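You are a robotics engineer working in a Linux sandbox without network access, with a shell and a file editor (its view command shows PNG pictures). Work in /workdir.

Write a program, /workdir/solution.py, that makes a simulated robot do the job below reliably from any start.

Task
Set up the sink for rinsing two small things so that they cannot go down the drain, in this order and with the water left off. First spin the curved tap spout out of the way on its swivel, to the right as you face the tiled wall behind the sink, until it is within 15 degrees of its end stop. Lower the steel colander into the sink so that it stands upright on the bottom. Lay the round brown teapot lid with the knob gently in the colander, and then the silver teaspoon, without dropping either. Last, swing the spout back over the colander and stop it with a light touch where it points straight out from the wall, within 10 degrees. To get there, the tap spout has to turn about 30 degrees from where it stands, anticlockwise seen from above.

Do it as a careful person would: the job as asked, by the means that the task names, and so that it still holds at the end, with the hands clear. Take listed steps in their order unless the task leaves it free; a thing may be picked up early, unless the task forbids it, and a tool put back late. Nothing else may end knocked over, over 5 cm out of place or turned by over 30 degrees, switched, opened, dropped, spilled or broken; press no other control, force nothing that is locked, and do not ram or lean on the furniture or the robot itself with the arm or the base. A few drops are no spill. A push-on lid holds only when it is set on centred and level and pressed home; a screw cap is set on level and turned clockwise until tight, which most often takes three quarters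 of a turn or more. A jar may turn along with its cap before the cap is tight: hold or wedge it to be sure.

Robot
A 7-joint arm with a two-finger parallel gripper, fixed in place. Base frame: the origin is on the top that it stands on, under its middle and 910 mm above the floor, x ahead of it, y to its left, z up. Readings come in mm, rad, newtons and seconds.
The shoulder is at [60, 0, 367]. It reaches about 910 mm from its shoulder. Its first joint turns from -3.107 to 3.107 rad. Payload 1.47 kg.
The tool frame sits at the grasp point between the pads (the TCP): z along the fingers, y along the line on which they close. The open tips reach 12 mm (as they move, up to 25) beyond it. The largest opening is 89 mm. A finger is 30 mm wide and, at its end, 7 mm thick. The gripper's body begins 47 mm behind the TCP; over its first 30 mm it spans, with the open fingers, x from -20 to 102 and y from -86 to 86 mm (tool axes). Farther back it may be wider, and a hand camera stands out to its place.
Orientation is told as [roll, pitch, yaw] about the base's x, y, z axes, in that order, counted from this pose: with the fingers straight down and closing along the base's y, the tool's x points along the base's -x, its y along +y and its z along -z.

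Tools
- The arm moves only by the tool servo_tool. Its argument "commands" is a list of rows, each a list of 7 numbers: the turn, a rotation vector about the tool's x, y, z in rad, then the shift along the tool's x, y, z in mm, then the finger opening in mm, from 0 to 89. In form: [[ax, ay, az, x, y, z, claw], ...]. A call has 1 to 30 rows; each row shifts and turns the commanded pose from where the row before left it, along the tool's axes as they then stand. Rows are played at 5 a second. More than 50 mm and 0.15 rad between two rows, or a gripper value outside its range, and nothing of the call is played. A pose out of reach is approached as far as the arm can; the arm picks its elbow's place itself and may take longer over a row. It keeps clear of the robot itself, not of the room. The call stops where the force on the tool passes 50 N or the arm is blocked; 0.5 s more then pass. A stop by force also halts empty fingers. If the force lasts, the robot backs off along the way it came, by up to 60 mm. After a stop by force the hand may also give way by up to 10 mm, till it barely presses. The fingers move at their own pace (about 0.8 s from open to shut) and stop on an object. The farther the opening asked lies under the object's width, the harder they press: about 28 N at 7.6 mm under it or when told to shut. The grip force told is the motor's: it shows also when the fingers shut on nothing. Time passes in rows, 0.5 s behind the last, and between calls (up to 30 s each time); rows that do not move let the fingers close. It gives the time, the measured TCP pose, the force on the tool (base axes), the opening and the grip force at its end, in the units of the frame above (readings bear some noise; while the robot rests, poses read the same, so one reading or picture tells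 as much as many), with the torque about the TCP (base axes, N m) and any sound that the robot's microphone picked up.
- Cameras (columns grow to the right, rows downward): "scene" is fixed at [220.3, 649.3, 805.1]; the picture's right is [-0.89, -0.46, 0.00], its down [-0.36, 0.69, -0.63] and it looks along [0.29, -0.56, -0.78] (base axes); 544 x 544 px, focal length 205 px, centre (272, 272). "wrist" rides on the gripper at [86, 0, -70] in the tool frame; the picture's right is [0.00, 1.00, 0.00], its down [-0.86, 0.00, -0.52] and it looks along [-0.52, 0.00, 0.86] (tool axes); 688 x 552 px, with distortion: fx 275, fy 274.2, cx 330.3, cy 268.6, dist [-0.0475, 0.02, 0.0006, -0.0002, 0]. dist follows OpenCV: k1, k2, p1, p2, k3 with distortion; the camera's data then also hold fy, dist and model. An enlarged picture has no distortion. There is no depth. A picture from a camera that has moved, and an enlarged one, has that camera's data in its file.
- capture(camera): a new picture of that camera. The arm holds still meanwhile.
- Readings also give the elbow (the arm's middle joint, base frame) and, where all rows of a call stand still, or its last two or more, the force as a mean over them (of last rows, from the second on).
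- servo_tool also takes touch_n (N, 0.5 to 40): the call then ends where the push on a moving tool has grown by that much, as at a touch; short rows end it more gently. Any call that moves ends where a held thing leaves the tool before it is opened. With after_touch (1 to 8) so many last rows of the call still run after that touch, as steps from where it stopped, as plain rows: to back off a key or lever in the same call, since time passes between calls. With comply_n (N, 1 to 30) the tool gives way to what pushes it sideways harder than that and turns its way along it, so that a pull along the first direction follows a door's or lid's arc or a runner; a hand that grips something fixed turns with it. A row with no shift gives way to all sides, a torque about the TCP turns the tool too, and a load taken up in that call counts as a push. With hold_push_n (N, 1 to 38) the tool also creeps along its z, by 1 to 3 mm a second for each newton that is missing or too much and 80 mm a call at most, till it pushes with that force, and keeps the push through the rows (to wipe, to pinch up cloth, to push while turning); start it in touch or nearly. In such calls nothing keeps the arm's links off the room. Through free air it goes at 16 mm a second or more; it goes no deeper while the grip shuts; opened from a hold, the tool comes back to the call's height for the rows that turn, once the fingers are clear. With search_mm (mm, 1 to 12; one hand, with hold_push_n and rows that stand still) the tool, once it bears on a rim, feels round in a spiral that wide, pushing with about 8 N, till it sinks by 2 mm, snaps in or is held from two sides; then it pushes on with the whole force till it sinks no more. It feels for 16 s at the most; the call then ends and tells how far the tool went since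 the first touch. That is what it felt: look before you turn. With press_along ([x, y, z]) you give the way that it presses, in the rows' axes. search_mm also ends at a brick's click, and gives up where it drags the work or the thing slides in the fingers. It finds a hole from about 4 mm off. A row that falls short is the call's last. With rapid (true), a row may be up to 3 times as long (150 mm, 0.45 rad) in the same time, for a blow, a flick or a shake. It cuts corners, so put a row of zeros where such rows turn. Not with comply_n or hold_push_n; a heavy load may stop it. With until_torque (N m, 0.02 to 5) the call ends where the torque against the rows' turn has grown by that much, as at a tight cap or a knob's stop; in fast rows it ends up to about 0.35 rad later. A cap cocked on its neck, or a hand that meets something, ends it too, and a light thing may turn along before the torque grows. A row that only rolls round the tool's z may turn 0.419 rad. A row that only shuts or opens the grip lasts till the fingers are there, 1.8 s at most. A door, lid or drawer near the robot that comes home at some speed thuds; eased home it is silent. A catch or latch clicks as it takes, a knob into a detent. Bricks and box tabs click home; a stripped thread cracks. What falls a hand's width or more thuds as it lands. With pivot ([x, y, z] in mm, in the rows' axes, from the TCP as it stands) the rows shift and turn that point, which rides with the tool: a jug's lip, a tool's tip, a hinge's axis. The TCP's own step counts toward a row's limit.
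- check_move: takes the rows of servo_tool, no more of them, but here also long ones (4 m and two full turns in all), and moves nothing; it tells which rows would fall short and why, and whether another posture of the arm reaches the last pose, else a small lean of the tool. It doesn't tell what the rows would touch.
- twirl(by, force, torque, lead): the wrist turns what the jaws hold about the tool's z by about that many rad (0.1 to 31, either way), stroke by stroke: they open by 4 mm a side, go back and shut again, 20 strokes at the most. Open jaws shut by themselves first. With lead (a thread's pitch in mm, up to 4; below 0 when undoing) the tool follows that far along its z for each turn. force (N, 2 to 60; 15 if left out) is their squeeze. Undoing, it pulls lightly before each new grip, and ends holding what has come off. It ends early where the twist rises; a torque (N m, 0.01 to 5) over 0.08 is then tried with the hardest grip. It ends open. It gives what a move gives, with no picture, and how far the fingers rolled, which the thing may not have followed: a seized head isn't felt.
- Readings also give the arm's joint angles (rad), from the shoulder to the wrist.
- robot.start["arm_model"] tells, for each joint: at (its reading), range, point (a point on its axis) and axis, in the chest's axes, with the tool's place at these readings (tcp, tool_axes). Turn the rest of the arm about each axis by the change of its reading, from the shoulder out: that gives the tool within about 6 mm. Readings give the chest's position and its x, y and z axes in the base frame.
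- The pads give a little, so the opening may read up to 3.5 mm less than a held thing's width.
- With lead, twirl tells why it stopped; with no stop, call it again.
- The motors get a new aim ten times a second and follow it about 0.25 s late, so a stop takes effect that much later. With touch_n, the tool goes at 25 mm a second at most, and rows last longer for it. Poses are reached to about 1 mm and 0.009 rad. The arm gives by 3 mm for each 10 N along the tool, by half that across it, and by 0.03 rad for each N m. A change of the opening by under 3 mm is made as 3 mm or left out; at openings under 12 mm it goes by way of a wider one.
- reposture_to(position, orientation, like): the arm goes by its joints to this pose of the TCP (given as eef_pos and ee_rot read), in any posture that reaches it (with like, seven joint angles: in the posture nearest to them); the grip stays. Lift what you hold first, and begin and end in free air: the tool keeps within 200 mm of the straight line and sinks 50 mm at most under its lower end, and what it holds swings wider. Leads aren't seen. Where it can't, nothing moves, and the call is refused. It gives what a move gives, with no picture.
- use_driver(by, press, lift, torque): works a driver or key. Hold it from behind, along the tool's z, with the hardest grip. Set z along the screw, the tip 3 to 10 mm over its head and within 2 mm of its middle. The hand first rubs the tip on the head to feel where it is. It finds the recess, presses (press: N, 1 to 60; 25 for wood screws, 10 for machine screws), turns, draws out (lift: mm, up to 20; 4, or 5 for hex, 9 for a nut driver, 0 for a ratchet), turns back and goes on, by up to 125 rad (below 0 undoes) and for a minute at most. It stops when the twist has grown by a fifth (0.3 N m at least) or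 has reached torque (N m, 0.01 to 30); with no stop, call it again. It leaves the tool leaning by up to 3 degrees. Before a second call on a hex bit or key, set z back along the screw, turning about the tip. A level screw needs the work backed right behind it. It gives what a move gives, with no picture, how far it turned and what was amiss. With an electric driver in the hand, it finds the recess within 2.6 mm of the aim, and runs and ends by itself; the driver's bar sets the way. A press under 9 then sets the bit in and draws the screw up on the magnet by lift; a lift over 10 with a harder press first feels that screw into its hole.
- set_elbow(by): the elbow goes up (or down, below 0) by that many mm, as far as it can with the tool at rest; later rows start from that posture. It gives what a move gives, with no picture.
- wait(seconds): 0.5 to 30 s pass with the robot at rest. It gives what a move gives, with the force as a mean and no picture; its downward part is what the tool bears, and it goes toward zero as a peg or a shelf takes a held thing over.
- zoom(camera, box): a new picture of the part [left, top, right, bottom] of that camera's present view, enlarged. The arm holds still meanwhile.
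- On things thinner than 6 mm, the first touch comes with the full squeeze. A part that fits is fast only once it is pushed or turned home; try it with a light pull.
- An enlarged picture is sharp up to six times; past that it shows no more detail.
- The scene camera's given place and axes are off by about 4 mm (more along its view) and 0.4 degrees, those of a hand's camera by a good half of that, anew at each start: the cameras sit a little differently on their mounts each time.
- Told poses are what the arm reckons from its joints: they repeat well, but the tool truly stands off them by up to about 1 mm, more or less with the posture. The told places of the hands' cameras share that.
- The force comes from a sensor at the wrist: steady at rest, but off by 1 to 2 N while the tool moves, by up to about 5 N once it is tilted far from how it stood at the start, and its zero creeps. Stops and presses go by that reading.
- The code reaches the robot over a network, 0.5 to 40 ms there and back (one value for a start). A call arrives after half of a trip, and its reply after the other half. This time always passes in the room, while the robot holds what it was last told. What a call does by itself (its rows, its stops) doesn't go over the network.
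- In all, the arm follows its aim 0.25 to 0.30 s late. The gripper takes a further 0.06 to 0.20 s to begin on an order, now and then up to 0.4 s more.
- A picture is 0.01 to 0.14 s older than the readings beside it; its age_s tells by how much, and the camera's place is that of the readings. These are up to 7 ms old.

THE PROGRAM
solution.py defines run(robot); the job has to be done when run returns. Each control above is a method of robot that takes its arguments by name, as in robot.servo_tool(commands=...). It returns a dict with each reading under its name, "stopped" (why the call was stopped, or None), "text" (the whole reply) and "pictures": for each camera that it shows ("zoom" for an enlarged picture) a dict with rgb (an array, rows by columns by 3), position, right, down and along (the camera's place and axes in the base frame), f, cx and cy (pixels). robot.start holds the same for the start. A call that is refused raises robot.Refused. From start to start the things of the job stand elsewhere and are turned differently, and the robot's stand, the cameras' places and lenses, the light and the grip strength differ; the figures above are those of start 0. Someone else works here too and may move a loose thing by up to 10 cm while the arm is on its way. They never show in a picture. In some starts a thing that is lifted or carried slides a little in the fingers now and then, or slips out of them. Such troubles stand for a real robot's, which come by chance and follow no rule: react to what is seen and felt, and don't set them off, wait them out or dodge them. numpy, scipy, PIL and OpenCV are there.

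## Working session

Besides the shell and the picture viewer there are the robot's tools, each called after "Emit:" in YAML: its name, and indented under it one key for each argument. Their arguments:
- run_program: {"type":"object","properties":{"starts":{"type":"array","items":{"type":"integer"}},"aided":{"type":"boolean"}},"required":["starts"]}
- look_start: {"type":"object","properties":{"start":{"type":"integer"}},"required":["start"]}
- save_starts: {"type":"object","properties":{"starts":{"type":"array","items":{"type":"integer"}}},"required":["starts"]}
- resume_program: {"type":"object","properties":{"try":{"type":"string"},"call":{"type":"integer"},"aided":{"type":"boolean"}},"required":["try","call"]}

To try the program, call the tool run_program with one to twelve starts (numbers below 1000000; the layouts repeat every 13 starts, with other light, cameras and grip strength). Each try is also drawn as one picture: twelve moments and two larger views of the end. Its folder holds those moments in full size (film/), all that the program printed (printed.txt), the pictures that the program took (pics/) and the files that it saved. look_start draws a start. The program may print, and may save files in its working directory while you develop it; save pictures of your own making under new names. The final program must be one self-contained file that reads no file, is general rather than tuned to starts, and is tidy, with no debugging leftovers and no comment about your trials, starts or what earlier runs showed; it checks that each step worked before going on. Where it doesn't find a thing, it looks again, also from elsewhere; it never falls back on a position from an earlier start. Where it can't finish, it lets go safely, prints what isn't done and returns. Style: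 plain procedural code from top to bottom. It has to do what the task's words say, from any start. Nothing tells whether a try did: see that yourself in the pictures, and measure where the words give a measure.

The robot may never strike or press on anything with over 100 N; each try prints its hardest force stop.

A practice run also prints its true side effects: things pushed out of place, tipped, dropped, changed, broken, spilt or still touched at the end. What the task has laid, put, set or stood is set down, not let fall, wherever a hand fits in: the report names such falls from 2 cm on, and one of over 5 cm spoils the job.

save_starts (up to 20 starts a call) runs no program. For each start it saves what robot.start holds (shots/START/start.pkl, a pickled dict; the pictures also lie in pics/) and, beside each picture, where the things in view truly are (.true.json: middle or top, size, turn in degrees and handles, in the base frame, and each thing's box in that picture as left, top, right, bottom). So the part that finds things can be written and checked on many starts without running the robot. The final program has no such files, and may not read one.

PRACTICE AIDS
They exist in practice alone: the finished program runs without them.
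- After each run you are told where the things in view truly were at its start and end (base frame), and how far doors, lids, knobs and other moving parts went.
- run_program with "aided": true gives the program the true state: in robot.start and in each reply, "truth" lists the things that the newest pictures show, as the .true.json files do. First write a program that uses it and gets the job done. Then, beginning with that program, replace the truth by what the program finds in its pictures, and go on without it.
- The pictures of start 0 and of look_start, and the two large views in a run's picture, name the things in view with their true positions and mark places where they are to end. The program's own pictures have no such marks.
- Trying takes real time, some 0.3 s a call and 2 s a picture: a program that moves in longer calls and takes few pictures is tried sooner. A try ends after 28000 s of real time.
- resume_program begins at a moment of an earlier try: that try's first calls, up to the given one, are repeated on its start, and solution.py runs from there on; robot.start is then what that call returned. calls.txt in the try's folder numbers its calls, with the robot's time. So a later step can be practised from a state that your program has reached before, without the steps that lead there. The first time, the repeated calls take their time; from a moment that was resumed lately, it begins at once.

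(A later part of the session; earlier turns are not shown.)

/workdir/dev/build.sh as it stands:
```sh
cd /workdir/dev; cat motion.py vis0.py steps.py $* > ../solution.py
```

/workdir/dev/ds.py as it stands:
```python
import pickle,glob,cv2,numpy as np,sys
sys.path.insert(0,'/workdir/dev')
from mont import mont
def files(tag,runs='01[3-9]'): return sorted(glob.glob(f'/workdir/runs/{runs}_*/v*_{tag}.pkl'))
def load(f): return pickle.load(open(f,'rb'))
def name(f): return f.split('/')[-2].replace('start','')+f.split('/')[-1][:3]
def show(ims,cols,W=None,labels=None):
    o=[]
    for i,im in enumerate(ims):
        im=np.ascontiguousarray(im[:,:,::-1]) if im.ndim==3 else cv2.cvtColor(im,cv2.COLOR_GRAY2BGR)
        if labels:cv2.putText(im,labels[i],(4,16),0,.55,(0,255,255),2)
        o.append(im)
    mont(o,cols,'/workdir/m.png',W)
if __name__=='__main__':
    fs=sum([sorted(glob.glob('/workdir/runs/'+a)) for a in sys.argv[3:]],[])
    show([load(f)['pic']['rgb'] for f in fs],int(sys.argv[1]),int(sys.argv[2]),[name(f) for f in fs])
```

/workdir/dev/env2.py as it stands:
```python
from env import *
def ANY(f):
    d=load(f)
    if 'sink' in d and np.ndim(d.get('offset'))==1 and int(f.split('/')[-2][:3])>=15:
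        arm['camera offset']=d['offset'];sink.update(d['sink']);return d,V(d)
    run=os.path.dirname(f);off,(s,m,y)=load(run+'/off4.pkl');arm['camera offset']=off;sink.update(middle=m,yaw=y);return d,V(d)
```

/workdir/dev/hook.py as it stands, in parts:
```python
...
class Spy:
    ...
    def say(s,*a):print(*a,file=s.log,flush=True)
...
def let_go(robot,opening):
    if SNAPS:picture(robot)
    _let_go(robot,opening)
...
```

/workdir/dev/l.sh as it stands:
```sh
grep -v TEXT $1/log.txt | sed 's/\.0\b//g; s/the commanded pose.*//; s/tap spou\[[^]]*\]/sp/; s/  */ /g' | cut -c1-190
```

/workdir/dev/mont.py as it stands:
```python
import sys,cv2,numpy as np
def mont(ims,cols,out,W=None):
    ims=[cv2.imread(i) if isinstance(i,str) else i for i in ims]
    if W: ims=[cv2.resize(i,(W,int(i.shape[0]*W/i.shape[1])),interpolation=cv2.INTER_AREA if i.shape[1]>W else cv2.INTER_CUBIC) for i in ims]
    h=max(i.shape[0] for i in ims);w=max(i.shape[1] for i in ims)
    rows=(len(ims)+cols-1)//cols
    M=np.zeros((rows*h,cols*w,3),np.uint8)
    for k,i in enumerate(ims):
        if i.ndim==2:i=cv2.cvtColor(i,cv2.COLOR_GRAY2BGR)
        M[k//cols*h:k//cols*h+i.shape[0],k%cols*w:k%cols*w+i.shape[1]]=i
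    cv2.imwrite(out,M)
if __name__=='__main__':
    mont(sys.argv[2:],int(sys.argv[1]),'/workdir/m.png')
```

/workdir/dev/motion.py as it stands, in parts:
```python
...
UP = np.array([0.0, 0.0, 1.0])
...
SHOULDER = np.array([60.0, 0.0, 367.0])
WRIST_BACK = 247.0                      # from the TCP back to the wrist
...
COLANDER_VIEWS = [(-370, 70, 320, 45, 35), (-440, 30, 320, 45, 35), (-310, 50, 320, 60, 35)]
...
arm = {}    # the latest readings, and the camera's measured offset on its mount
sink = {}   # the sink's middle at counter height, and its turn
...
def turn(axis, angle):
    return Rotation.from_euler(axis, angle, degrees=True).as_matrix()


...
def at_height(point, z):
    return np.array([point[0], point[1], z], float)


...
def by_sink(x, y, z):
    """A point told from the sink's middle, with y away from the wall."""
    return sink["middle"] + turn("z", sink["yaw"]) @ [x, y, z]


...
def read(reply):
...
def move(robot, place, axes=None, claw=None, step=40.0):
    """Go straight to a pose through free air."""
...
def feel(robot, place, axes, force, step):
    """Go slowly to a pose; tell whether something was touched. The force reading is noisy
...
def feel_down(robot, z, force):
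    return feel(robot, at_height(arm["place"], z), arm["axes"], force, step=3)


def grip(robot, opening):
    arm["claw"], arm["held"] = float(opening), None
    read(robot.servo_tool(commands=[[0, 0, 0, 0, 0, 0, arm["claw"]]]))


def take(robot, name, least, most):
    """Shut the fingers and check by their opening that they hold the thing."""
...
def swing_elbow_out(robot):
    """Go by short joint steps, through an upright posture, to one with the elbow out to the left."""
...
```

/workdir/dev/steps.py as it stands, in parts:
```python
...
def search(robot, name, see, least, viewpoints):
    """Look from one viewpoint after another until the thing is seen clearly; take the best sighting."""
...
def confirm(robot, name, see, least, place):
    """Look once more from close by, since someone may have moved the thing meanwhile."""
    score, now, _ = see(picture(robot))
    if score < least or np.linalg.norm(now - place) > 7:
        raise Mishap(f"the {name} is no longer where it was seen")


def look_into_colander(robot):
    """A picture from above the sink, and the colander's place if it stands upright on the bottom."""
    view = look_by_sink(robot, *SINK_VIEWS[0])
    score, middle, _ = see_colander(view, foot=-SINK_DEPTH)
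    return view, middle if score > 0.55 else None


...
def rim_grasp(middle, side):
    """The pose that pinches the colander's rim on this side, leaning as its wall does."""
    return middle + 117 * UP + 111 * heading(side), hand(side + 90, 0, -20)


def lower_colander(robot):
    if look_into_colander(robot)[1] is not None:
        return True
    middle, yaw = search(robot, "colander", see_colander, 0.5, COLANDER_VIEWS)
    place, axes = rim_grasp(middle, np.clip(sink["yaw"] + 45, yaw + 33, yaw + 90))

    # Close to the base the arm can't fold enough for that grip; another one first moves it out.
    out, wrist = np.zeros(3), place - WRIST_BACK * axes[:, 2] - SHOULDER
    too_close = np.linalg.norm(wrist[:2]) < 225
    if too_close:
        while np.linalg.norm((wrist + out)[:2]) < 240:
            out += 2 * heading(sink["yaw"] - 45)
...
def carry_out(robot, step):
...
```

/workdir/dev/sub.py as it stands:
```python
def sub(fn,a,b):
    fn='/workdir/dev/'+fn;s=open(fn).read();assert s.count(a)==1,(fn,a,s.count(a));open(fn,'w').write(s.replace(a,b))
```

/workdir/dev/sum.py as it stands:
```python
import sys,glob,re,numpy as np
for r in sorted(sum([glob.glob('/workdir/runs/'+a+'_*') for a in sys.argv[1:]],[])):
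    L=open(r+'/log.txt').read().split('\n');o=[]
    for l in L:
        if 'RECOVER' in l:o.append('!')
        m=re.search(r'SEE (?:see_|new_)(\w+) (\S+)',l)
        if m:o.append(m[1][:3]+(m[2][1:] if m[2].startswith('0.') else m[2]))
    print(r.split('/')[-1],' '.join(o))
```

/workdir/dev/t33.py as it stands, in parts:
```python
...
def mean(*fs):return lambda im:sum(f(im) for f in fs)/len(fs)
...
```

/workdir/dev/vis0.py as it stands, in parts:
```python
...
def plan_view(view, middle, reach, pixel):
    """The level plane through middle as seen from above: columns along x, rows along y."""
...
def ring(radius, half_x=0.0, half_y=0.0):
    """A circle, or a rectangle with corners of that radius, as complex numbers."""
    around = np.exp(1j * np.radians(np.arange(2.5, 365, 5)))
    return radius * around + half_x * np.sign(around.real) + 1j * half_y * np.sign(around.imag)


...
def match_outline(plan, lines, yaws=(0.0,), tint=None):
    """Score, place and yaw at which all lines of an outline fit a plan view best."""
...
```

```bash
cd /workdir/dev; cat > stage1.py <<'E'


SNAPS=False
TARGETS=[(-25,-322),(-75,-370),(-10,-412),(-15,-302)]
def stage(robot,target):
    middle,yaw=search(robot,"colander",see_colander,0.5,COLANDER_VIEWS)
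    place,axes=rim_grasp(middle,sink["yaw"]+45)
    out=at_height(target,0)-middle
    if np.linalg.norm((place+out-WRIST_BACK*axes[:,2]-SHOULDER)[:2])<225:axes=axes@turn("z",180)@turn("y",24)
    move(robot,place-65*axes[:,2],axes,claw=40)
    feel(robot,place,axes,4,8);take(robot,"colander",3,20)
    move(robot,place+20*UP,step=10);move(robot,place+20*UP+out,step=15);feel_down(robot,place[2]-15,3);let_go(robot,22)
def take_out(robot):
    _,middle=look_into_colander(robot)
    place,axes=rim_grasp(middle,sink["yaw"]+45)
    move(robot,at_height(place-65*axes[:,2],100),axes,claw=26)
    move(robot,place-65*axes[:,2]);feel(robot,place,axes,4,8);take(robot,"colander",3,20)
    move(robot,at_height(place,173),step=15);move(robot,by_sink(-20,118,173),step=25);move(robot,np.array([99,-282,173.]),step=25)
    move(robot,np.array([99,-282,135.]),step=15);feel_down(robot,100,3);let_go(robot,22)
def _run(robot):
    arm.update({"claw": 89.0, "held": None, "camera offset": np.zeros(3)});read(robot.start)
    swing_elbow_out(robot);carry_out(robot,find_sink);carry_out(robot,swing_spout_aside)
    for t in TARGETS:
        _spy.say('STAGE',t);stage(robot,t);_spy.say('STAGED')
        print(t,carry_out(robot,lower_colander))
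        if t!=TARGETS[-1]:_spy.say('OUT');take_out(robot)
E
cd ..; sh dev/build.sh hook.py stage1.py
```

```text
(no output)
```

Emit:
run_program:
  starts: [130]
  aided: true

```text
start 130: the program crashed; ended at 52 s after 31 calls; force stops 0; side effects: none; picture: runs/019_start130/film.png
truly, at the start (base frame, mm): tap spout middle [464.0, -558.0, 161.0], turned to 25.0 degrees (shut 8.0, open 60.0); colander middle [20.0, -360.0, 63.0], turned -180.0 degrees; sink top [473.0, -405.0, -138.0], turned -180.0 degrees; teapot lid middle [225.0, -430.0, 20.0], turned -180.0 degrees; teaspoon middle [223.0, -259.0, 7.0], turned -99.0 degrees
truly, at the end (base frame, mm): colander middle [5.0, -266.0, 63.0], turned 176.0 degrees; teapot lid middle [225.0, -430.0, 20.0], turned -180.0 degrees; teaspoon middle [223.0, -259.0, 7.0], turned -99.0 degrees; dish brush middle [-10.0, -185.0, 20.0], turned -174.0 degrees; dish soap middle [95.0, -575.0, 113.0], turned -172.0 degrees; tumbler middle [-50.0, -530.0, 46.0], turned -180.0 degrees; soap dispenser middle [192.0, -588.0, 62.0], turned -180.0 degrees; cereal bowl middle [-210.0, -265.0, 34.0], turned -180.0 degrees; top drawer middle [-132.0, -210.0, -137.0], slid to 0.0 (shut 0.0, open 595.0); kettle switch middle [-243.0, -397.0, 38.0], turned to 0.0 degrees (shut 0.0, open 14.0); kettle lid middle [-237.0, -507.0, 215.0], turned to -0.0 degrees (shut 0.0, open 82.0); kettle middle [-262.0, -494.0, 114.0], turned 155.0 degrees; kettle base middle [-234.0, -508.0, 12.0], turned 155.0 degrees
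truly, parts that move: tap spout turns from 8 (shut) to 60 (open) degrees: 25 at the start, 25 to 56.9 on the way, 55.5 at the end; cold tap handle turns from 0 (shut) to 75 (open) degrees: -0 at the start, -0 to -0 on the way, -0 at the end; hot tap handle turns from 0 (shut) to 75 (open) degrees: 0 at the start, 0 to 0 on the way, 0 at the end; kettle lid turns from 0 (shut) to 82 (open) degrees: -0 at the start, -0 to -0 on the way, -0 at the end; top drawer slides from 0 (shut) to 595 (open) mm: 0 at the start, 0 to 0 on the way, 0 at the end; soap pump slides from 0 (shut) to 14 (open) mm: -0 at the start, -0 to -0 on the way, -0 at the end; kettle switch turns from 0 (shut) to 14 (open) degrees: 0 at the start, 0 to 0 on the way, 0 at the end
Traceback (most recent call last):
  File "solution.py", line 637, in run
    _spy=Spy(robot);_run(_spy)
                    ~~~~^^^^^^
  File "solution.py", line 662, in _run
    _spy.say('STAGE',t);stage(robot,t);_spy.say('STAGED')
                        ~~~~~^^^^^^^^^
  File "solution.py", line 649, in stage
    feel(robot,place,axes,4,8);take(robot,"colander",3,20)
                               ~~~~^^^^^^^^^^^^^^^^^^^^^^^
  File "solution.py", line 158, in take
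    raise Mishap(f"the fingers missed the {name}")
<run_path>.Mishap: the fingers missed the colander
```

```bash
cd /workdir; sh dev/l.sh runs/019_start130 | tail -14 | cut -c1-150; cat dev/plan.py | head -70; cat > dev/res.py <<'E'


def swing_elbow_out(robot):
    grip(robot,40);move(robot,at_height(arm["place"],max(arm["place"][2],200)),step=15)
E
sh dev/build.sh hook.py res.py
```

```text
21 servo 8 t 38.6 [188, -342.8, 204.4] el 463 q [2.8 1.4 0.6 0.2] F [-0.6, -0.8, 0.6] w 88.7 
22 set_e 0 t 39.5 [188.5, -343, 204.4] el 430 q [2.8 1.5 0.7 0.2] F [-0.9, -0.7, 0.4] w 88.7 
23 servo 3 t 40.6 [121.5, -316.4, 213.6] el 418 q [2.8 1.2 0.9 0.6] F [-0.5, 0, -0.2] w 88.7 
24 SNAP 5 run-stage-search spout 55.5/ ander[20, -360, 63] -180/0 t lid[225, -430, 20] -180/0 spoon[223, -259, 7] -99/0
 SEE see_colander 0.87 [20.4, -359.6, 0] 2
25 servo 8 t 43.4 [128.4, -297.7, 189] el 367 q [2.6 1. 1.3 1.6] F [0.2, 0.2, -0.3] w 40.5 
26 servo 5 t 45.7 [131.6, -284.2, 171.7] el 360 q [2.5 1. 1.5 2.1] F [0.6, 0.5, -0.3] w 40.5 
27 set_e 0 t 46.7 [131.6, -284.4, 171.8] el 413 q [2.5 0.9 1.3 2.2] F [0.4, 0.9, -0.3] w 40.5 
28 servo 8 t 48.4 [121.1, -282.9, 155.6] el 411 q [2.6 1. 1.3 2.1] F [0.8, 0.4, 0.8] w 40.5 STOP stopped in row 4: the force on the tool changed by as
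29 servo 6 t 49.3 [121.4, -283.4, 155.2] el 411 q [2.6 1. 1.3 2.1] F [1, 0.9, -0.1] w 40.5 STOP stopped in row 1: the force on the tool changed by as 
30 servo 1 t 50.4 [122, -283.6, 155.2] el 411 q [2.6 1. 1.3 2.1] F [1.1, 0.9, 0] w 0 
 NOTE mean force: [0.9, 0.82, 0.03]
31 servo 1 t 51.8 [122, -283.5, 155.1] el 410 q [2.6 1. 1.3 2.1] F [0.6, 0.7, -0.2] w 40.1 
 NOTE mean force: [0.69, 0.74, -0.31]
from kin import *
from lib0 import ori,Rz,Rx,Ry,R0
np.set_printoptions(precision=2,suppress=True,linewidth=160)
LIM=np.array(M['range'])
def balls(q):
    p,a,t,R=chain(q);o=[]
    def seg(A,B,r,n=4): o.extend([(*(A+(B-A)*s),r) for s in np.linspace(0,1,n)])
    w=p[4];k=w-a[4]*342.5
    seg(p[1],p[3],75)
    seg(p[3],k+a[4]*60,62,3);seg(k+a[4]*60,w-a[4]*150,52,5)
    seg(w-a[4]*150,w-a[5]*60,46,6)
    seg(w-a[5]*60,w+a[5]*40,48,4)
    top=p[6]-a[6]*97
    seg(w+a[5]*30,top,52,3);seg(top,p[6]+a[6]*70,44,5)
    o.append((*(t+R@[86,0,-70]),25))
    return np.array(o)
def clear(q,dx=0):
    b=balls(q)
    cup=np.hypot(np.maximum(b[:,1]+328,0),np.maximum(450-b[:,2],0))-b[:,3]
    h=[np.sqrt((b[:,0]-x-dx)**2+np.maximum(b[:,1]+284,0)**2+np.maximum(470-b[:,2],0)**2)-b[:,3]-6 for x in (2,-75,807,885)]
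    pole=np.hypot(b[:,0]+190,b[:,1]-76)-b[:,3]-35
    return round(cup.min()),round(np.min(h)),round(pole.min())
def ik(p,R,q0,j3=0.,n=200):
    q=np.array(q0,float)
    for i in range(n):
        P,A,t,Rt=chain(q)
        J=np.vstack([np.cross(A,t-P).T/300,A.T])
        e=np.r_[(p-t)/300,Ro.from_matrix(R@Rt.T).as_rotvec()]
        if j3 is not None: J=np.vstack([J,[0,0,1,0,0,0,0]]);e=np.r_[e,j3-q[2]]
        if np.abs(e).max()<1e-4:return q
        d=J.T@np.linalg.solve(J@J.T+1e-4*np.eye(len(e)),e);q+=d*min(1,.2/np.abs(d).max())
    return None
def show(tag,p,R,q0,j3=0.):
    q=ik(np.array(p,float),R,q0,j3)
    if q is None:print(tag,'none');return
    print(tag,q,'el',chain(q)[0][3].round(),'w',chain(q)[0][4].round(),clear(q),'LIM' if ((q<LIM[:,0])|(q>LIM[:,1])).any() else '');return q
if __name__=='__main__':
    print(clear([-0.764, 0.541, 0.12, 1.943, -1.796, 0.831, 2.363]))
    for i in range(20):print(clear(pickle.load(open(f'/workdir/shots/{i}/start.pkl','rb'))['joint angles']),end='')
    print()
    q0=[-.9,.3,0,2,0,.8,.5]
    for lid in [(241,-480),(225,-430),(230,-380),(220,-520)]:
        for t in (0,10,20,30):
            show(f'lid{lid} {t}',[*lid,73],ori(105,t),q0)
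        for j3 in (-.4,-.8,-1.2,.4,.8,1.2):show(f'lid{lid} j3={j3}',[*lid,73],ori(105,0),q0,j3)
    for a in (0,25,58):
        for yaw in (90,110,125):
          for t in (45,60,75):
            show(f'tap {a} yaw{yaw} t{t}',[482-105*np.sin(a/57.3),-596+105*np.cos(a/57.3),168],ori(yaw,t),[-.9,.3,0,2,0,-.5,0])
def swivel(P):
    s,e,w=P[1],P[3],P[4];u=(w-s)/np.linalg.norm(w-s)
    left=np.cross([0,0,1],u);left/=np.linalg.norm(left);up=np.cross(u,left)
    return np.arctan2((e-s)@left,(e-s)@up)
def iks(p,R,q0,sw,n=200):
    q=np.array(q0,float);sw=np.radians(sw)
    for i in range(n):
        P,A,t,Rt=chain(q);s0=swivel(P)
        g=[(swivel(chain(q+1e-4*np.eye(7)[k])[0])-s0)/1e-4 if k<4 else 0 for k in range(7)]
        J=np.vstack([np.cross(A,t-P).T/300,A.T,g])
        e=np.r_[(p-t)/300,Ro.from_matrix(R@Rt.T).as_rotvec(),sw-s0]
        if np.abs(e).max()<1e-4:return q
        d=J.T@np.linalg.solve(J@J.T+1e-4*np.eye(len(e)),e);q+=d*min(1,.2/np.abs(d).max())
def sh(tag,p,R,sw,q0=(.3,1.2,-1.4,2.2,1.3,1,-.7)):
    q=iks(np.array(p,float),R,q0,sw)
    if q is None:print(tag,'none');return
    print(tag,sw,q,'el',chain(q)[0][3].round(),'w',chain(q)[0][4].round(),clear(q),'LIM' if ((q<LIM[:,0])|(q>LIM[:,1])).any() else '');return q
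def jpath(a,b):
    a=np.array(a);b=np.array(b);Q=[a+(b-a)*s for s in np.linspace(0,1,25)]
    T=np.array([chain(q)[2] for q in Q])
    return np.min([clear(q) for q in Q],0),T.min(0).round(),T.max(0).round()
```

Emit:
resume_program:
  try: "019_start130"
  call: 31
  aided: true

```text
start 130: the program ran to its end; ended at 224 s after 132 calls; force stops 0; side effects: none; picture: runs/020_start130/film.png
truly, at the start (base frame, mm): tap spout middle [464.0, -558.0, 161.0], turned to 25.0 degrees (shut 8.0, open 60.0); colander middle [20.0, -360.0, 63.0], turned -180.0 degrees; sink top [473.0, -405.0, -138.0], turned -180.0 degrees; teapot lid middle [225.0, -430.0, 20.0], turned -180.0 degrees; teaspoon middle [223.0, -259.0, 7.0], turned -99.0 degrees
truly, at the end (base frame, mm): tap spout middle [481.0, -554.0, 161.0], turned to 1.3 degrees (shut 8.0, open 60.0); colander middle [471.0, -406.0, -75.0], turned 175.0 degrees; sink top [473.0, -405.0, -138.0], turned -180.0 degrees; teapot lid middle [489.0, -407.0, -96.0], turned -110.0 degrees; teaspoon middle [453.0, -414.0, -97.0], turned -90.0 degrees; spray cap middle [331.0, -594.0, 100.0], turned 180.0 degrees; small pump spray middle [331.0, -594.0, 52.0], turned 180.0 degrees; cold tap handle middle [424.0, -597.0, 56.0], turned to -0.0 degrees (shut 0.0, open 75.0); red moose mug middle [313.0, -591.0, 35.0], turned -180.0 degrees; soap dispenser middle [192.0, -588.0, 62.0], turned -180.0 degrees; hot tap handle middle [540.0, -596.0, 56.0], turned to 0.0 degrees (shut 0.0, open 75.0); dish soap middle [95.0, -575.0, 113.0], turned -172.0 degrees; cutlery cup middle [705.0, -515.0, 89.0], turned -180.0 degrees
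truly, parts that move: tap spout turns from 8 (shut) to 60 (open) degrees: 25 at the start, -1.6 to 56.9 on the way, 1.3 at the end; cold tap handle turns from 0 (shut) to 75 (open) degrees: -0 at the start, -0 to -0 on the way, -0 at the end; hot tap handle turns from 0 (shut) to 75 (open) degrees: 0 at the start, 0 to 0 on the way, 0 at the end; kettle lid turns from 0 (shut) to 82 (open) degrees: -0 at the start, -0 to -0 on the way, -0 at the end; top drawer slides from 0 (shut) to 595 (open) mm: 0 at the start, 0 to 0 on the way, 0 at the end; soap pump slides from 0 (shut) to 14 (open) mm: -0 at the start, -0 to -0 on the way, -0 at the end; kettle switch turns from 0 (shut) to 14 (open) degrees: 0 at the start, 0 to 0 on the way, 0 at the end
All done.
```

```bash
cd /workdir; sh dev/l.sh runs/020_start130 | awk '/colander-search/{f=1} /lid-colander/{f=0} f' | cut -c1-150 | sed 's/ t lid.*//'; python3 dev/ds.py 3 620 '020_start130/v*colander-[sg]*' '020_start130/v*colander-conf*'
```

```text
18 SNAP 5 colander-search spout 55.5/ ander[5, -266, 63] 176/0
 SEE see_colander 0.59 [3.3, -264.9, 0] 0
19 servo 3 t 73.9 [51.6, -357.3, 213.9] el 428 q [2.8 1.4 0.8 0.2] F [-0.2, -0.3, 0.3] w 88.3 
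20 SNAP 6 colander-search spout 55.5/ ander[5, -266, 63] 176/0
 SEE see_colander 0.49 [3.4, -266.1, 0] -6
21 servo 4 t 75.8 [175.2, -330.6, 213] el 415 q [2.8 1.3 0.8 0.3] F [-1, -0.3, 0.3] w 88.3 
22 SNAP 7 colander-search spout 55.5/ ander[5, -266, 63] 176/0
 SEE see_colander 0.38 [4.1, -267.3, 0] -2
23 servo 8 t 78.6 [142.2, -256.4, 190.6] el 358 q [2.8 1. 1.3 1.5] F [0.1, 0.1, 0] w 39.5 
24 set_e 0 t 79.6 [142.6, -256.8, 190.6] el 423 q [2.8 0.9 1.1 1.6] F [0, 0.3, 0] w 39.5 
25 servo 7 t 81.5 [114.9, -190.8, 172.8] el 404 q [2.8 0.9 1.4 2.2] F [0.5, 0.4, -0.3] w 39.5 
26 SNAP 8 colander-confirm spout 55.5/ ander[5, -266, 63] 176/0
 SEE see_colander 0.72 [7.2, -263.3, 0] -4
27 servo 9 t 85.3 [80.8, -186.7, 117] el 404 q [2.9 1.2 1.3 2.2] F [0.8, 0.7, -0.4] w 39.5 
28 servo 1 t 87.5 [82, -186.8, 117.3] el 405 q [2.9 1.2 1.3 2.2] F [0.5, 0.3, -0.3] w 6.5 
 NOTE mean force: [0.72, 0.36, -0.26]
29 servo 2 t 88.5 [81.6, -185.8, 137.9] el 407 q [2.9 1.1 1.3 2.2] F [0.9, 0.4, -4.1] T [0.23, -0.13, 0.04] w 6.5 
30 servo 7 t 90.5 [146.3, -251.7, 136.4] el 404 q [2.6 1. 1.3 2.2] F [0.3, 0.6, -4] T [0.22, -0.19, 0.06] w 6.5 
31 servo 12 t 92.8 [146.4, -252, 115.6] el 398 q [2.6 1.1 1.3 2.2] F [0.4, 0.6, -3.4] T [0.2, -0.11, 0.05] w 6.5 STOP stopped in row 9: the force on t
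32 servo 5 t 93.8 [146.6, -251.8, 115.7] el 398 q [2.6 1.1 1.3 2.2] F [1, 0.6, -2.9] T [0.2, -0.17, 0.06] w 6.5 STOP stopped in row 2: the force on th
33 SNAP 9 colander-go spout 55.5/ ander[68, -332, 64] 175/1
34 servo 1 t 95.7 [146.5, -252, 114.7] el 398 q [2.6 1.1 1.3 2.2] F [0.8, 0.5, -0.2] w 22 
 NOTE mean force: [0.68, 0.4, -0.39]
35 servo 5 t 97.2 [176.4, -255.3, 166.8] el 414 q [2.5 0.9 1.4 2.3] F [0.7, 0.5, -0.5] w 22 
36 servo 1 t 98 [176.2, -255.3, 166.6] el 414 q [2.5 0.9 1.4 2.3] F [0.7, 0.3, -0.5] w 22 
 NOTE mean force: [0.57, 0.51, -0.53]
37 servo 8 t 100.1 [300.7, -295.1, 142.4] el 419 q [2.4 1. 1.1 1.7] F [-0.1, 0.4, 0.2] w 88.7 
38 servo 8 t 102.2 [423.5, -334.7, 119.3] el 462 q [2.2 1.1 0.6 0.7] F [-0.5, -0.6, 0.2] w 88.7 
39 set_e 0 t 103.2 [423.6, -334.9, 119.5] el 408 q [2.2 1.3 0.8 0.7] F [-0.5, -0.6, 0.4] w 88.7 
40 servo 3 t 104.4 [470.3, -349.3, 109.7] el 425 q [2.1 1.4 0.8 0.2] F [-0.7, -0.8, 0.3] w 88.7 
41 SNAP 10 colander-colander spout 55.5/ ander[68, -333, 63] 175/0
 SEE see_colander 0.26 [454.7, -360, -138] -56
42 servo 8 t 107.2 [190.6, -322.2, 192.1] el 431 q [2.7 1.2 0.8 0.5] F [-0.7, -0.2, 0.1] w 88.7 
43 servo 2 t 108.1 [121.1, -316.5, 213.8] el 424 q [2.8 1.1 0.9 0.6] F [-0.4, -0.6, 0] w 88.7 
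44 SNAP 11 colander-search spout 55.5/ ander[68, -333, 63] 175/0
 SEE see_colander 0.6 [67.4, -332.4, 0] -4
45 servo 3 t 109.9 [52.1, -356.9, 213] el 456 q [2.8 1.3 0.7 0.2] F [-0.2, 0, 0] w 88.7 
46 SNAP 12 colander-search spout 55.5/ ander[68, -333, 63] 175/0
 SEE see_colander 0.33 [66.6, -333.2, 0] -8
47 servo 4 t 111.9 [175.2, -331, 213.1] el 440 q [2.8 1.2 0.8 0.4] F [-0.8, -0.4, 0.1] w 88.7 
48 SNAP 13 colander-search spout 55.5/ ander[68, -333, 63] 175/0
 SEE see_colander 0.62 [68.1, -332.8, 0] -6
49 servo 8 t 114.7 [164.1, -263.5, 187.6] el 504 q [ 2.9 1.1 0.8 -0.5] F [-0.5, -0.2, 0.2] w 40.1 
50 set_e 0 t 115.7 [165.5, -263.7, 187.9] el 442 q [ 2.9 1.2 1. -0.6] F [-0.3, -0.6, 0.2] w 40.1 
51 servo 3 t 116.8 [161.8, -238.9, 178.2] el 458 q [ 2.9 1.1 1. -0.9] F [-0.3, -0.4, 0] w 40.1 
52 set_e 0 t 117.7 [161.9, -238.9, 178.2] el 444 q [ 2.9 1.2 1.1 -0.9] F [0, -0.4, 0] w 40.1 
53 SNAP 14 colander-confirm spout 55.5/ ander[68, -333, 63] 175/0
 SEE see_colander 0.7 [69.2, -333.6, 0] -2
54 servo 9 t 121.5 [146.6, -254, 117.5] el 450 q [ 2.9 1.5 0.9 -1.1] F [0, -0.3, -0.2] w 40.1 
55 servo 1 t 122.6 [146.6, -254, 117.4] el 451 q [ 2.9 1.5 0.9 -1.1] F [-0.6, -0.6, 0.3] w 6.5 
 NOTE mean force: [-0.26, -0.38, 0.24]
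56 servo 2 t 123.6 [146.5, -254.1, 136.2] el 456 q [ 2.9 1.4 1. -1. ] F [-0.4, -0.5, -3.6] T [0.35, -0.32, -0.01] w 6.5 
57 set_e 0 t 124.7 [146.3, -254.1, 137.3] el 419 q [ 2.9 1.4 1.1 -1.1] F [-0.3, -0.1, -3.6] T [0.3, -0.32, 0.01] w 6.5 
58 servo 2 t 125.8 [157, -254.5, 172] el 416 q [ 2.9 1.3 1.1 -1. ] F [-0.3, 0, -3.9] T [0.26, -0.28, 0] w 6.5 
59 servo 8 t 127.9 [351.4, -279.6, 172] el 412 q [ 2.3 1.2 1.3 -0.6] F [-0.4, -0.1, -3.4] T [0.29, -0.33, 0.03] w 6.5 
60 servo 4 t 129.2 [450.4, -290.3, 173.1] el 408 q [ 2. 1.1 1.3 -0.5] F [-0.4, -0.3, -3.3] T [0.33, -0.34, 0.01] w 6.5 
61 servo 5 t 130.8 [548.8, -325.7, 173.7] el 403 q [ 1.5 1.1 1.4 -0.3] F [-0.2, -0.1, -3.1] T [0.3, -0.34, 0.01] w 6.5 
62 servo 8 t 132.9 [549.1, -326.4, 58.3] el 352 q [ 1.5 1.2 1.3 -0.2] F [0, -0.2, -3.1] T [0.3, -0.29, -0.01] w 6.5 
63 servo 3 t 134 [548.3, -326.7, 14.6] el 335 q [ 1.5 1.3 1.2 -0.2] F [0.1, -0.1, -3.5] T [0.29, -0.28, 0] w 6.5 
64 servo 19 t 137.4 [548.4, -326, -20.8] el 315 q [ 1.4 1.3 1.2 -0.2] F [-0.3, -1, -2.2] T [0.23, -0.12, 0.03] w 6.5 STOP stopped in row 14: the force
65 servo 7 t 138.4 [548.9, -326.2, -21.1] el 315 q [ 1.4 1.3 1.2 -0.2] F [-0.6, -1.1, -1.6] T [0.21, -0.13, 0.05] w 6.5 STOP stopped in row 3: the for
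66 servo 1 t 139.7 [545.2, -329.6, -18.6] el 317 q [ 1.4 1.3 1.2 -0.2] F [-0.1, -0.1, 0.1] w 19.9 
67 SNAP 15 colander-go spout 55.5/ ander[470, -406, -75] 176/0
68 servo 1 t 140.5 [545.2, -329.6, -18.7] el 317 q [ 1.4 1.3 1.2 -0.2] F [-0.1, -0.2, 0.4] w 19.9 
 NOTE mean force: [-0.09, -0.18, 0.06]
69 servo 5 t 142 [559.1, -315.7, 37.3] el 344 q [ 1.5 1.2 1.2 -0.2] F [-0.2, 0, -0.3] w 19.9 
70 servo 2 t 142.9 [559.6, -315.7, 100] el 372 q [ 1.5 1.2 1.3 -0.2] F [-0.2, -0.3, 0.1] w 19.9 
71 servo 7 t 144.9 [469.7, -349.1, 110.3] el 361 q [2.1 1.6 1. 0.2] F [-0.7, -0.6, 0.1] w 88.7 
72 SNAP 16 colander-colander spout 55.5/ ander[470, -406, -75] 176/0
 SEE see_colander 0.84 [470, -406.5, -138] -4
73 servo 1 t 146.2 [470.2, -350.1, 110.1] el 361 q [2.1 1.6 1. 0.2] F [-0.6, -0.9, 0.4] w 88.7 
```

View /workdir/m.png

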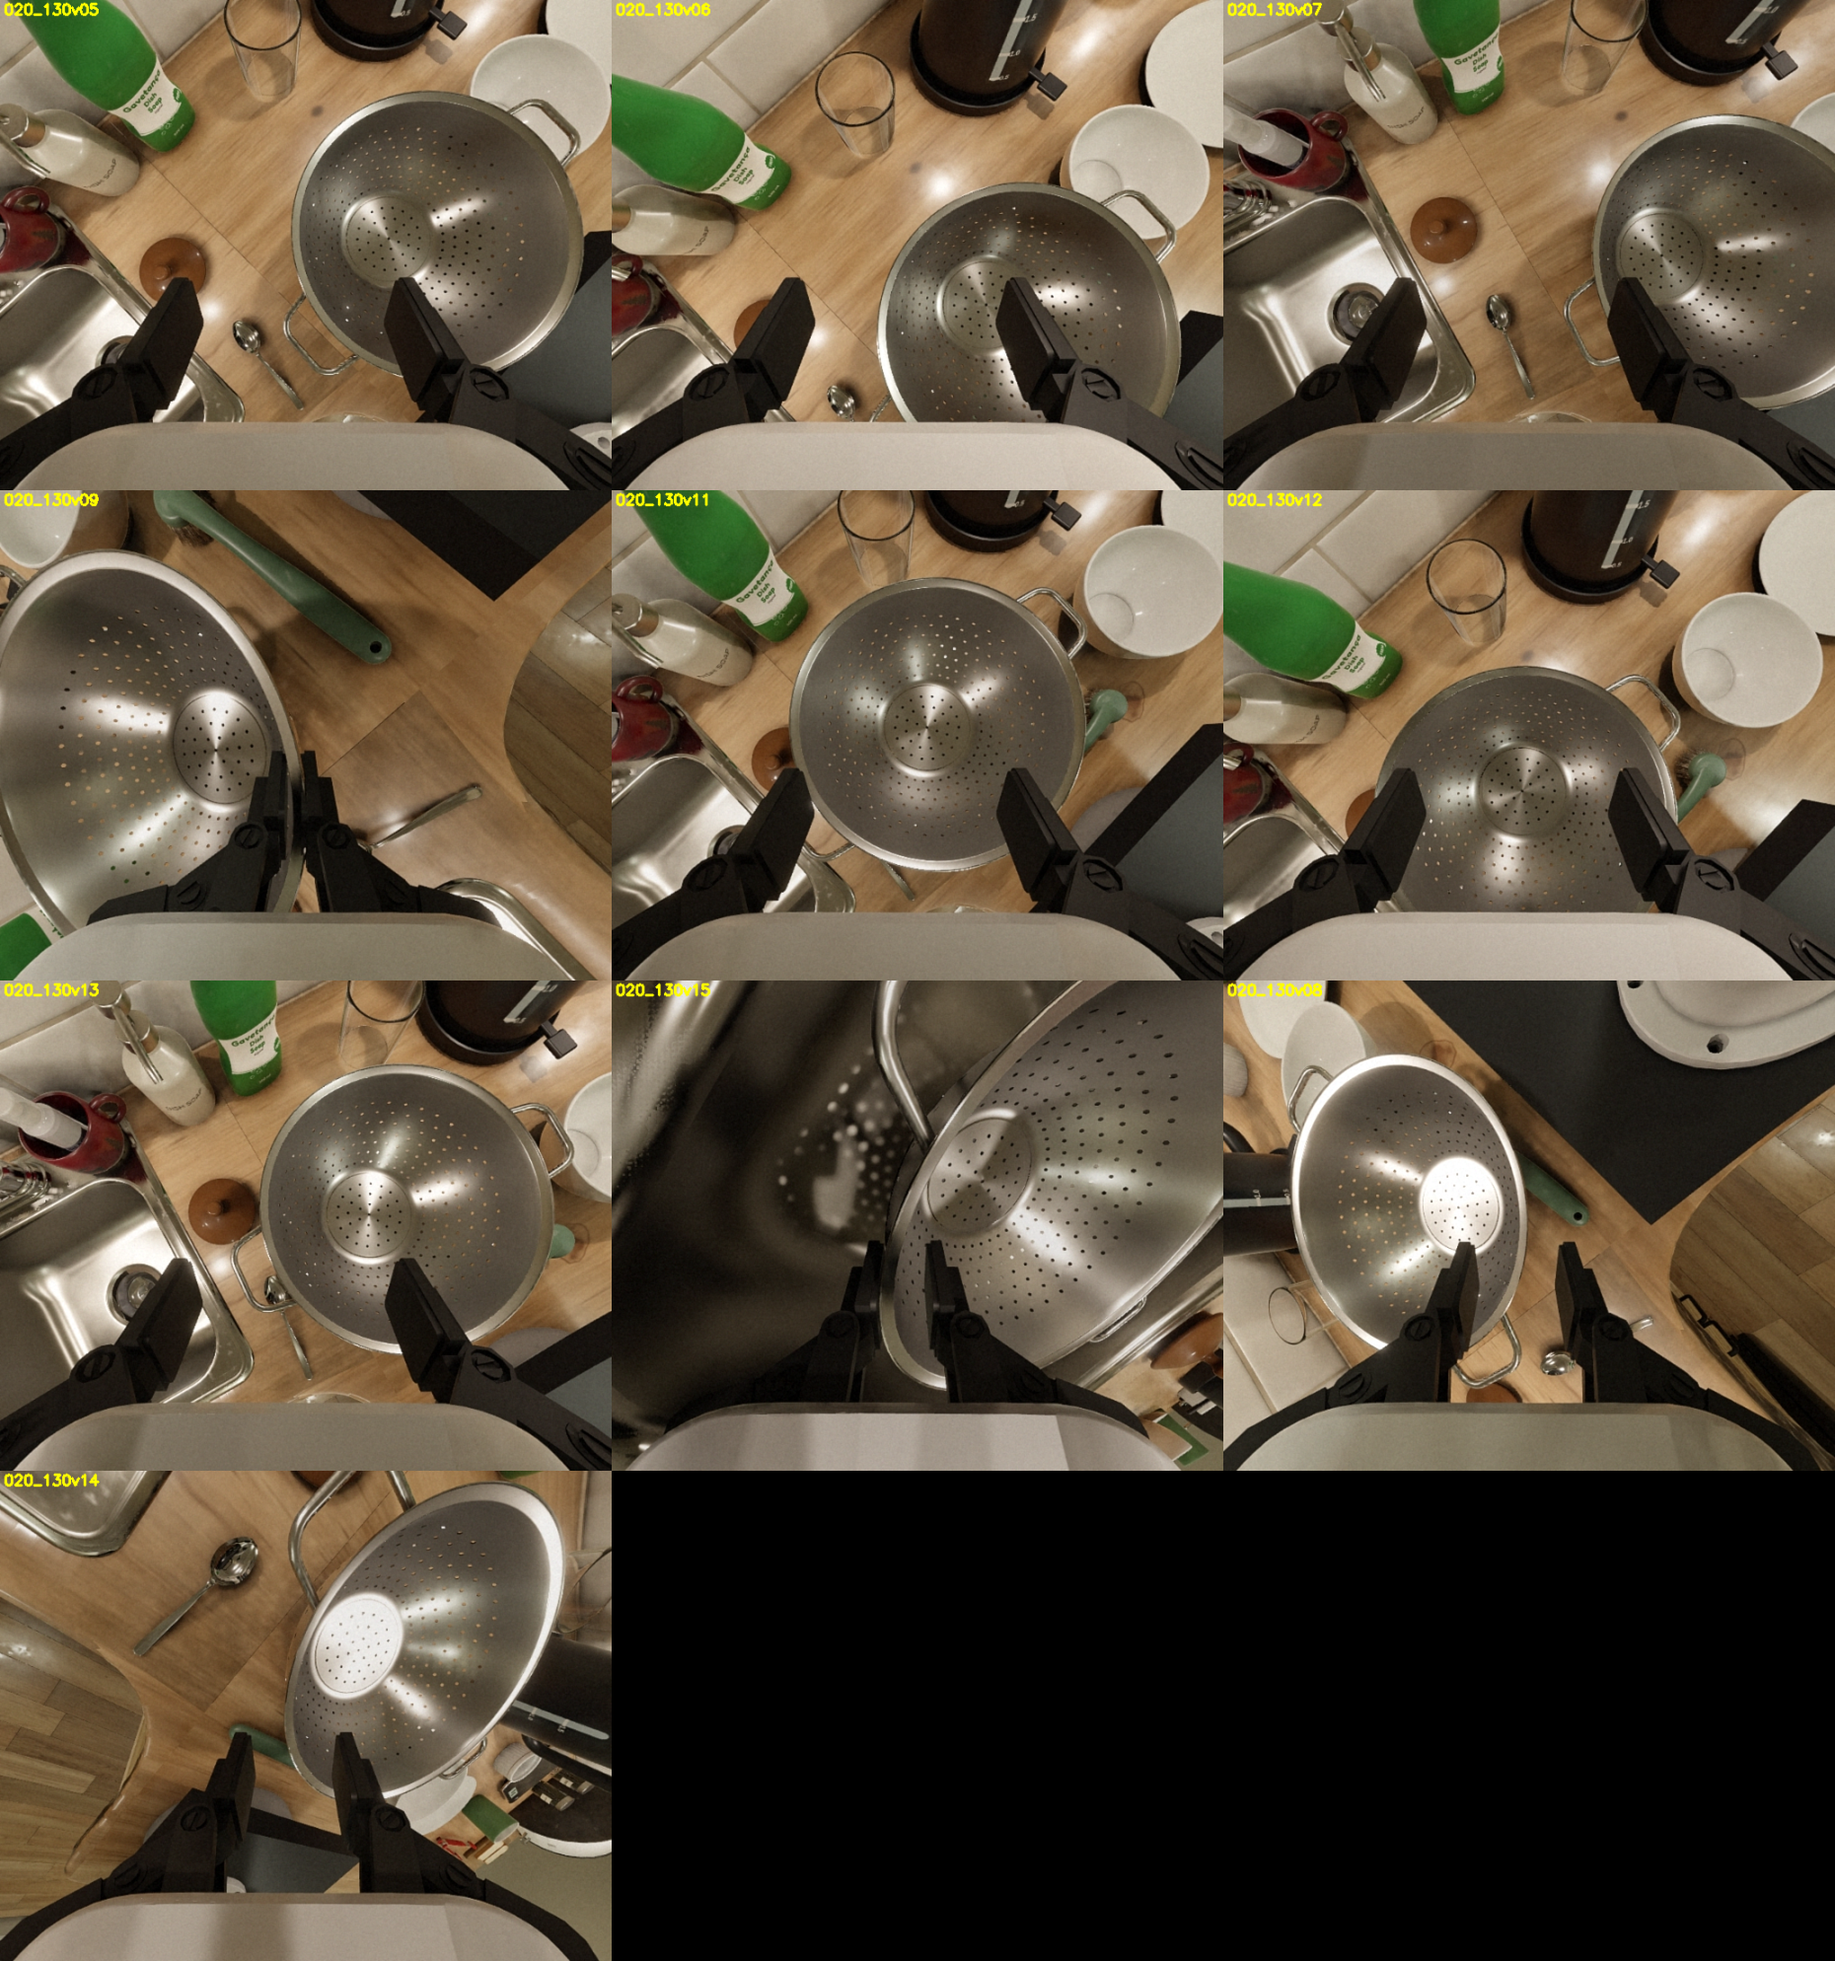

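```bash
cd /workdir/dev; cat > t35.py <<'E'
from env2 import *
import env
from multiprocessing import Pool
cv2.setNumThreads(1)
R='0[12][0-9]'
def fl(t):return [f for f in files(t,R) if int(f.split('/')[-2][:3])>=15]
sets={'search':(fl('colander-search'),0),'confirm':(fl('colander-confirm')[::2]+fl('colander-confirm')[-2:],0),'insink':(fl('spoon-colander')[:40:3],-138),
 'neg sink':([f for f in fl('colander-colander') if 'v05' in f][::3],-138),'neg counter':(fl('lid-search')[::4]+fl('spoon-search')[::8],0)}
o,i=ring(119.8),ring(112)
variants={'now':[o,i],'outer':[o],'o3':np.array_split(o,3),'ooi':[o,o,i],'oooi':[o,o,o,i],'o2i':[*np.array_split(o,2),i]}
def job(a):
    f,foot=a;d,v=ANY(f);c=np.array(d['all']['colander']['centre'],float)
    plan=plan_view(v,at_height(v['place'],foot+124),320,1.5);out=[]
    for l in variants.values():
        s,p,_=match_outline(plan,l);out.append([s,*(p-c)[:2]])
    return out
with Pool(2) as P:
  for k,(fs,foot) in sets.items():
    r=np.array(P.map(job,[(f,foot) for f in fs]));print(k,len(fs))
    for j,n in enumerate(variants):
        x=r[:,j];print('  ',n.ljust(6),np.sort(x[:,0])[[0,1,2,len(x)//2,-1]].round(2).tolist(),*([] if 'neg' in k else [x[:,1:].mean(0),x[:,1:].std(0),np.abs(x[:,1:]).max(0)]))
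E
time python3 t35.py
```

```text
search 34
   now    [0.33, 0.38, 0.49, 0.85, 0.88] [ 0.  -0.1] [1.  0.8] [2.4 2.3]
   outer  [0.37, 0.43, 0.49, 0.82, 0.85] [-0.7  0.4] [1.8 1.3] [6.7 5.2]
   o3     [0.15, 0.24, 0.31, 0.82, 0.85] [-0.2  0.3] [2.  1.5] [7.4 5.6]
   ooi    [0.36, 0.37, 0.49, 0.84, 0.87] [-0.1 -0. ] [1.  0.8] [2.3 2.3]
   oooi   [0.36, 0.38, 0.49, 0.84, 0.86] [-0.2 -0. ] [1.1 0.8] [2.3 2.3]
   o2i    [0.23, 0.32, 0.44, 0.84, 0.87] [-0.4 -0.2] [1.8 1.3] [8.6 6.1]
confirm 17
   now    [0.58, 0.59, 0.6, 0.68, 0.72] [2.3 0.2] [0.8 1.4] [3.8 3.2]
   outer  [0.65, 0.71, 0.72, 0.73, 0.75] [ 0.4 -1.4] [0.6 1.3] [1.4 4.5]
   o3     [0.63, 0.69, 0.69, 0.71, 0.72] [ 0.5 -0.9] [0.7 1.3] [1.4 4.5]
   ooi    [0.58, 0.6, 0.61, 0.68, 0.72] [1.9 0. ] [0.7 1.3] [3.1 3.4]
   oooi   [0.58, 0.62, 0.62, 0.69, 0.71] [ 1.6 -0.1] [0.7 1.3] [2.5 3.7]
   o2i    [0.56, 0.6, 0.6, 0.68, 0.71] [1.8 0. ] [0.7 1.3] [2.8 3.4]
insink 14
   now    [0.91, 0.91, 0.92, 0.93, 0.94] [-0.  -0.5] [0.9 0.7] [1.6 1.6]
   outer  [0.91, 0.92, 0.92, 0.93, 0.95] [-0.3  0.4] [1.  0.7] [2.2 1.9]
   o3     [0.91, 0.92, 0.92, 0.93, 0.95] [-0.3  0.4] [1.  0.7] [2.2 1.9]
   ooi    [0.91, 0.91, 0.91, 0.93, 0.94] [-0.1 -0.2] [0.9 0.7] [1.7 1.4]
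   oooi   [0.91, 0.91, 0.91, 0.93, 0.94] [-0.1 -0.1] [0.9 0.7] [1.7 1.3]
   o2i    [0.91, 0.91, 0.91, 0.93, 0.94] [-0.1 -0.2] [0.9 0.7] [1.7 1.4]
neg sink 10
   now    [0.25, 0.25, 0.25, 0.26, 0.27]
   outer  [0.29, 0.3, 0.3, 0.31, 0.34]
   o3     [0.29, 0.29, 0.29, 0.3, 0.32]
   ooi    [0.26, 0.26, 0.26, 0.27, 0.28]
   oooi   [0.26, 0.27, 0.27, 0.27, 0.28]
   o2i    [0.25, 0.26, 0.26, 0.26, 0.27]
neg counter 14
   now    [0.12, 0.14, 0.14, 0.15, 0.17]
   outer  [0.17, 0.18, 0.18, 0.19, 0.2]
   o3     [0.04, 0.04, 0.04, 0.05, 0.1]
   ooi    [0.13, 0.14, 0.14, 0.16, 0.17]
   oooi   [0.14, 0.15, 0.15, 0.16, 0.17]
   o2i    [0.11, 0.11, 0.12, 0.13, 0.16]
real	0m14.201s
user	0m21.324s
sys	0m3.490s
```

```bash
cd /workdir/dev; python3 - <<'E'
from sub import sub
sub('steps.py','see_colander, 0.5, COLANDER_VIEWS','see_colander, 0.3, COLANDER_VIEWS')
sub('steps.py','middle if score > 0.55 else None','middle if score > 0.5 else None')
sub('stage1.py','see_colander,0.5','see_colander,0.3')
sub('stage1.py','''    feel(robot,place,axes,4,8);take(robot,"colander",3,20)
    move(robot,place+20*UP,step=10)''','''    confirm(robot,"colander",see_colander,0.3,middle)
    feel(robot,place,axes,4,8);take(robot,"colander",3,20)
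    move(robot,place+20*UP,step=10)''')
sub('stage1.py','feel_down(robot,place[2]-15,3);let_go(robot,22)','feel_down(robot,place[2]-15,3);let_go(robot,22);return True')
sub('stage1.py',"stage(robot,t);_spy","carry_out(robot,lambda r:stage(r,t));_spy")
sub('stage1.py',"[(-25,-322),(-75,-370),(-10,-412),(-15,-302)]","[(-70,-345),(-60,-400),(10,-415),(-45,-285),(75,-285),(95,-370)]")
E
cd ..; sh dev/build.sh hook.py stage1.py
```

```text
(no output)
```

Emit:
run_program:
  starts: [134]
  aided: true

```text
start 134: the program ran to its end; ended at 685 s after 465 calls; force stops 0; side effects: none; picture: runs/021_start134/film.png
truly, at the start (base frame, mm): tap spout middle [464.0, -558.0, 161.0], turned to 25.0 degrees (shut 8.0, open 60.0); colander middle [20.0, -360.0, 63.0], turned -180.0 degrees; sink top [473.0, -405.0, -138.0], turned -180.0 degrees; teapot lid middle [237.0, -381.0, 20.0], turned -4.0 degrees; teaspoon middle [220.0, -230.0, 7.0], turned -90.0 degrees
truly, at the end (base frame, mm): colander middle [470.0, -405.0, -75.0], turned 176.0 degrees; sink top [473.0, -405.0, -138.0], turned -180.0 degrees; teapot lid middle [237.0, -381.0, 20.0], turned -4.0 degrees; teaspoon middle [220.0, -230.0, 7.0], turned -90.0 degrees; cutlery cup middle [705.0, -515.0, 89.0], turned -180.0 degrees; red moose mug middle [313.0, -591.0, 35.0], turned -180.0 degrees; dish rack middle [802.0, -383.0, 49.0], turned -180.0 degrees; ribbed drying mat middle [809.0, -408.0, 3.0], turned -178.0 degrees; soap dispenser middle [192.0, -588.0, 62.0], turned -180.0 degrees; dish soap middle [95.0, -575.0, 113.0], turned -172.0 degrees
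truly, parts that move: tap spout turns from 8 (shut) to 60 (open) degrees: 25 at the start, 25 to 56.9 on the way, 55.8 at the end; cold tap handle turns from 0 (shut) to 75 (open) degrees: -0 at the start, -0 to -0 on the way, -0 at the end; hot tap handle turns from 0 (shut) to 75 (open) degrees: 0 at the start, 0 to 0 on the way, 0 at the end; soap pump slides from 0 (shut) to 14 (open) mm: -0 at the start, -0 to -0 on the way, -0 at the end; top drawer slides from 0 (shut) to 595 (open) mm: 0 at the start, 0 to 0 on the way, 0 at the end; kettle switch turns from 0 (shut) to 14 (open) degrees: 0 at the start, 0 to 0 on the way, 0 at the end; second drawer slides from 0 (shut) to 595 (open) mm: 0 at the start, 0 to 0 on the way, 0 at the end; kettle lid turns from 0 (shut) to 82 (open) degrees: -0 at the start, -0 to -0 on the way, -0 at the end
(-70, -345) True
(-60, -400) True
(10, -415) True
(-45, -285) True
(75, -285) True
(95, -370) True
```

```bash
cd /workdir; python3 dev/sum.py 021; sh dev/l.sh runs/021_start134 | grep -E "STAGE|OUT|colander-go|colander-confirm|NOTE [^m]|RECOV" | sed 's/ t lid.*//; s/spout [0-9.]*\///; s/SNAP//' | cut -c1-130; grep -c "" runs/021_start134/log.txt; grep -oh "hardest[^|]*" -r runs/021_start134/printed.txt | head
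```

```text
021_start134 sin.9 sin.95 spo.51 spo.54 spo.68 col.83 col.62 col.25 col.78 col.75 col.26 col.81 col.59 col.88 col.89 col.84 col.62 col.27 col.61 col.53 col.89 col.89 col.83 col.6 col.27 col.8 col.6 col.89 col.89 col.82 col.63 col.25 col.66 col.78 col.26 col.75 col.61 col.88 col.89 col.83 col.64 col.24 col.49 col.68 col.25 col.37 col.27 col.52 col.61 col.89 col.89 col.84 col.64 col.26 col.49 col.67 col.88
STAGE (-70, -345)
STAGED
52  10 colander-confirm  ander[-61, -353, 63] 179/0
74  13 colander-confirm  ander[-39, -377, 63] 178/0
OUT
STAGE (-60, -400)
STAGED
143  20 colander-confirm  ander[-59, -401, 63] 176/0
OUT
STAGE (10, -415)
STAGED
208  27 colander-confirm  ander[9, -415, 63] 176/0
OUT
STAGE (-45, -285)
STAGED
270  34 colander-confirm  ander[-41, -287, 63] 178/0
292  37 colander-confirm  ander[26, -356, 63] 177/0
OUT
STAGE (75, -285)
STAGED
355  44 colander-confirm  ander[74, -285, 63] 175/0
381  49 colander-confirm  ander[96, -309, 63] 176/0
OUT
STAGE (95, -370)
STAGED
448  56 colander-confirm  ander[94, -370, 63] 176/0
593
```

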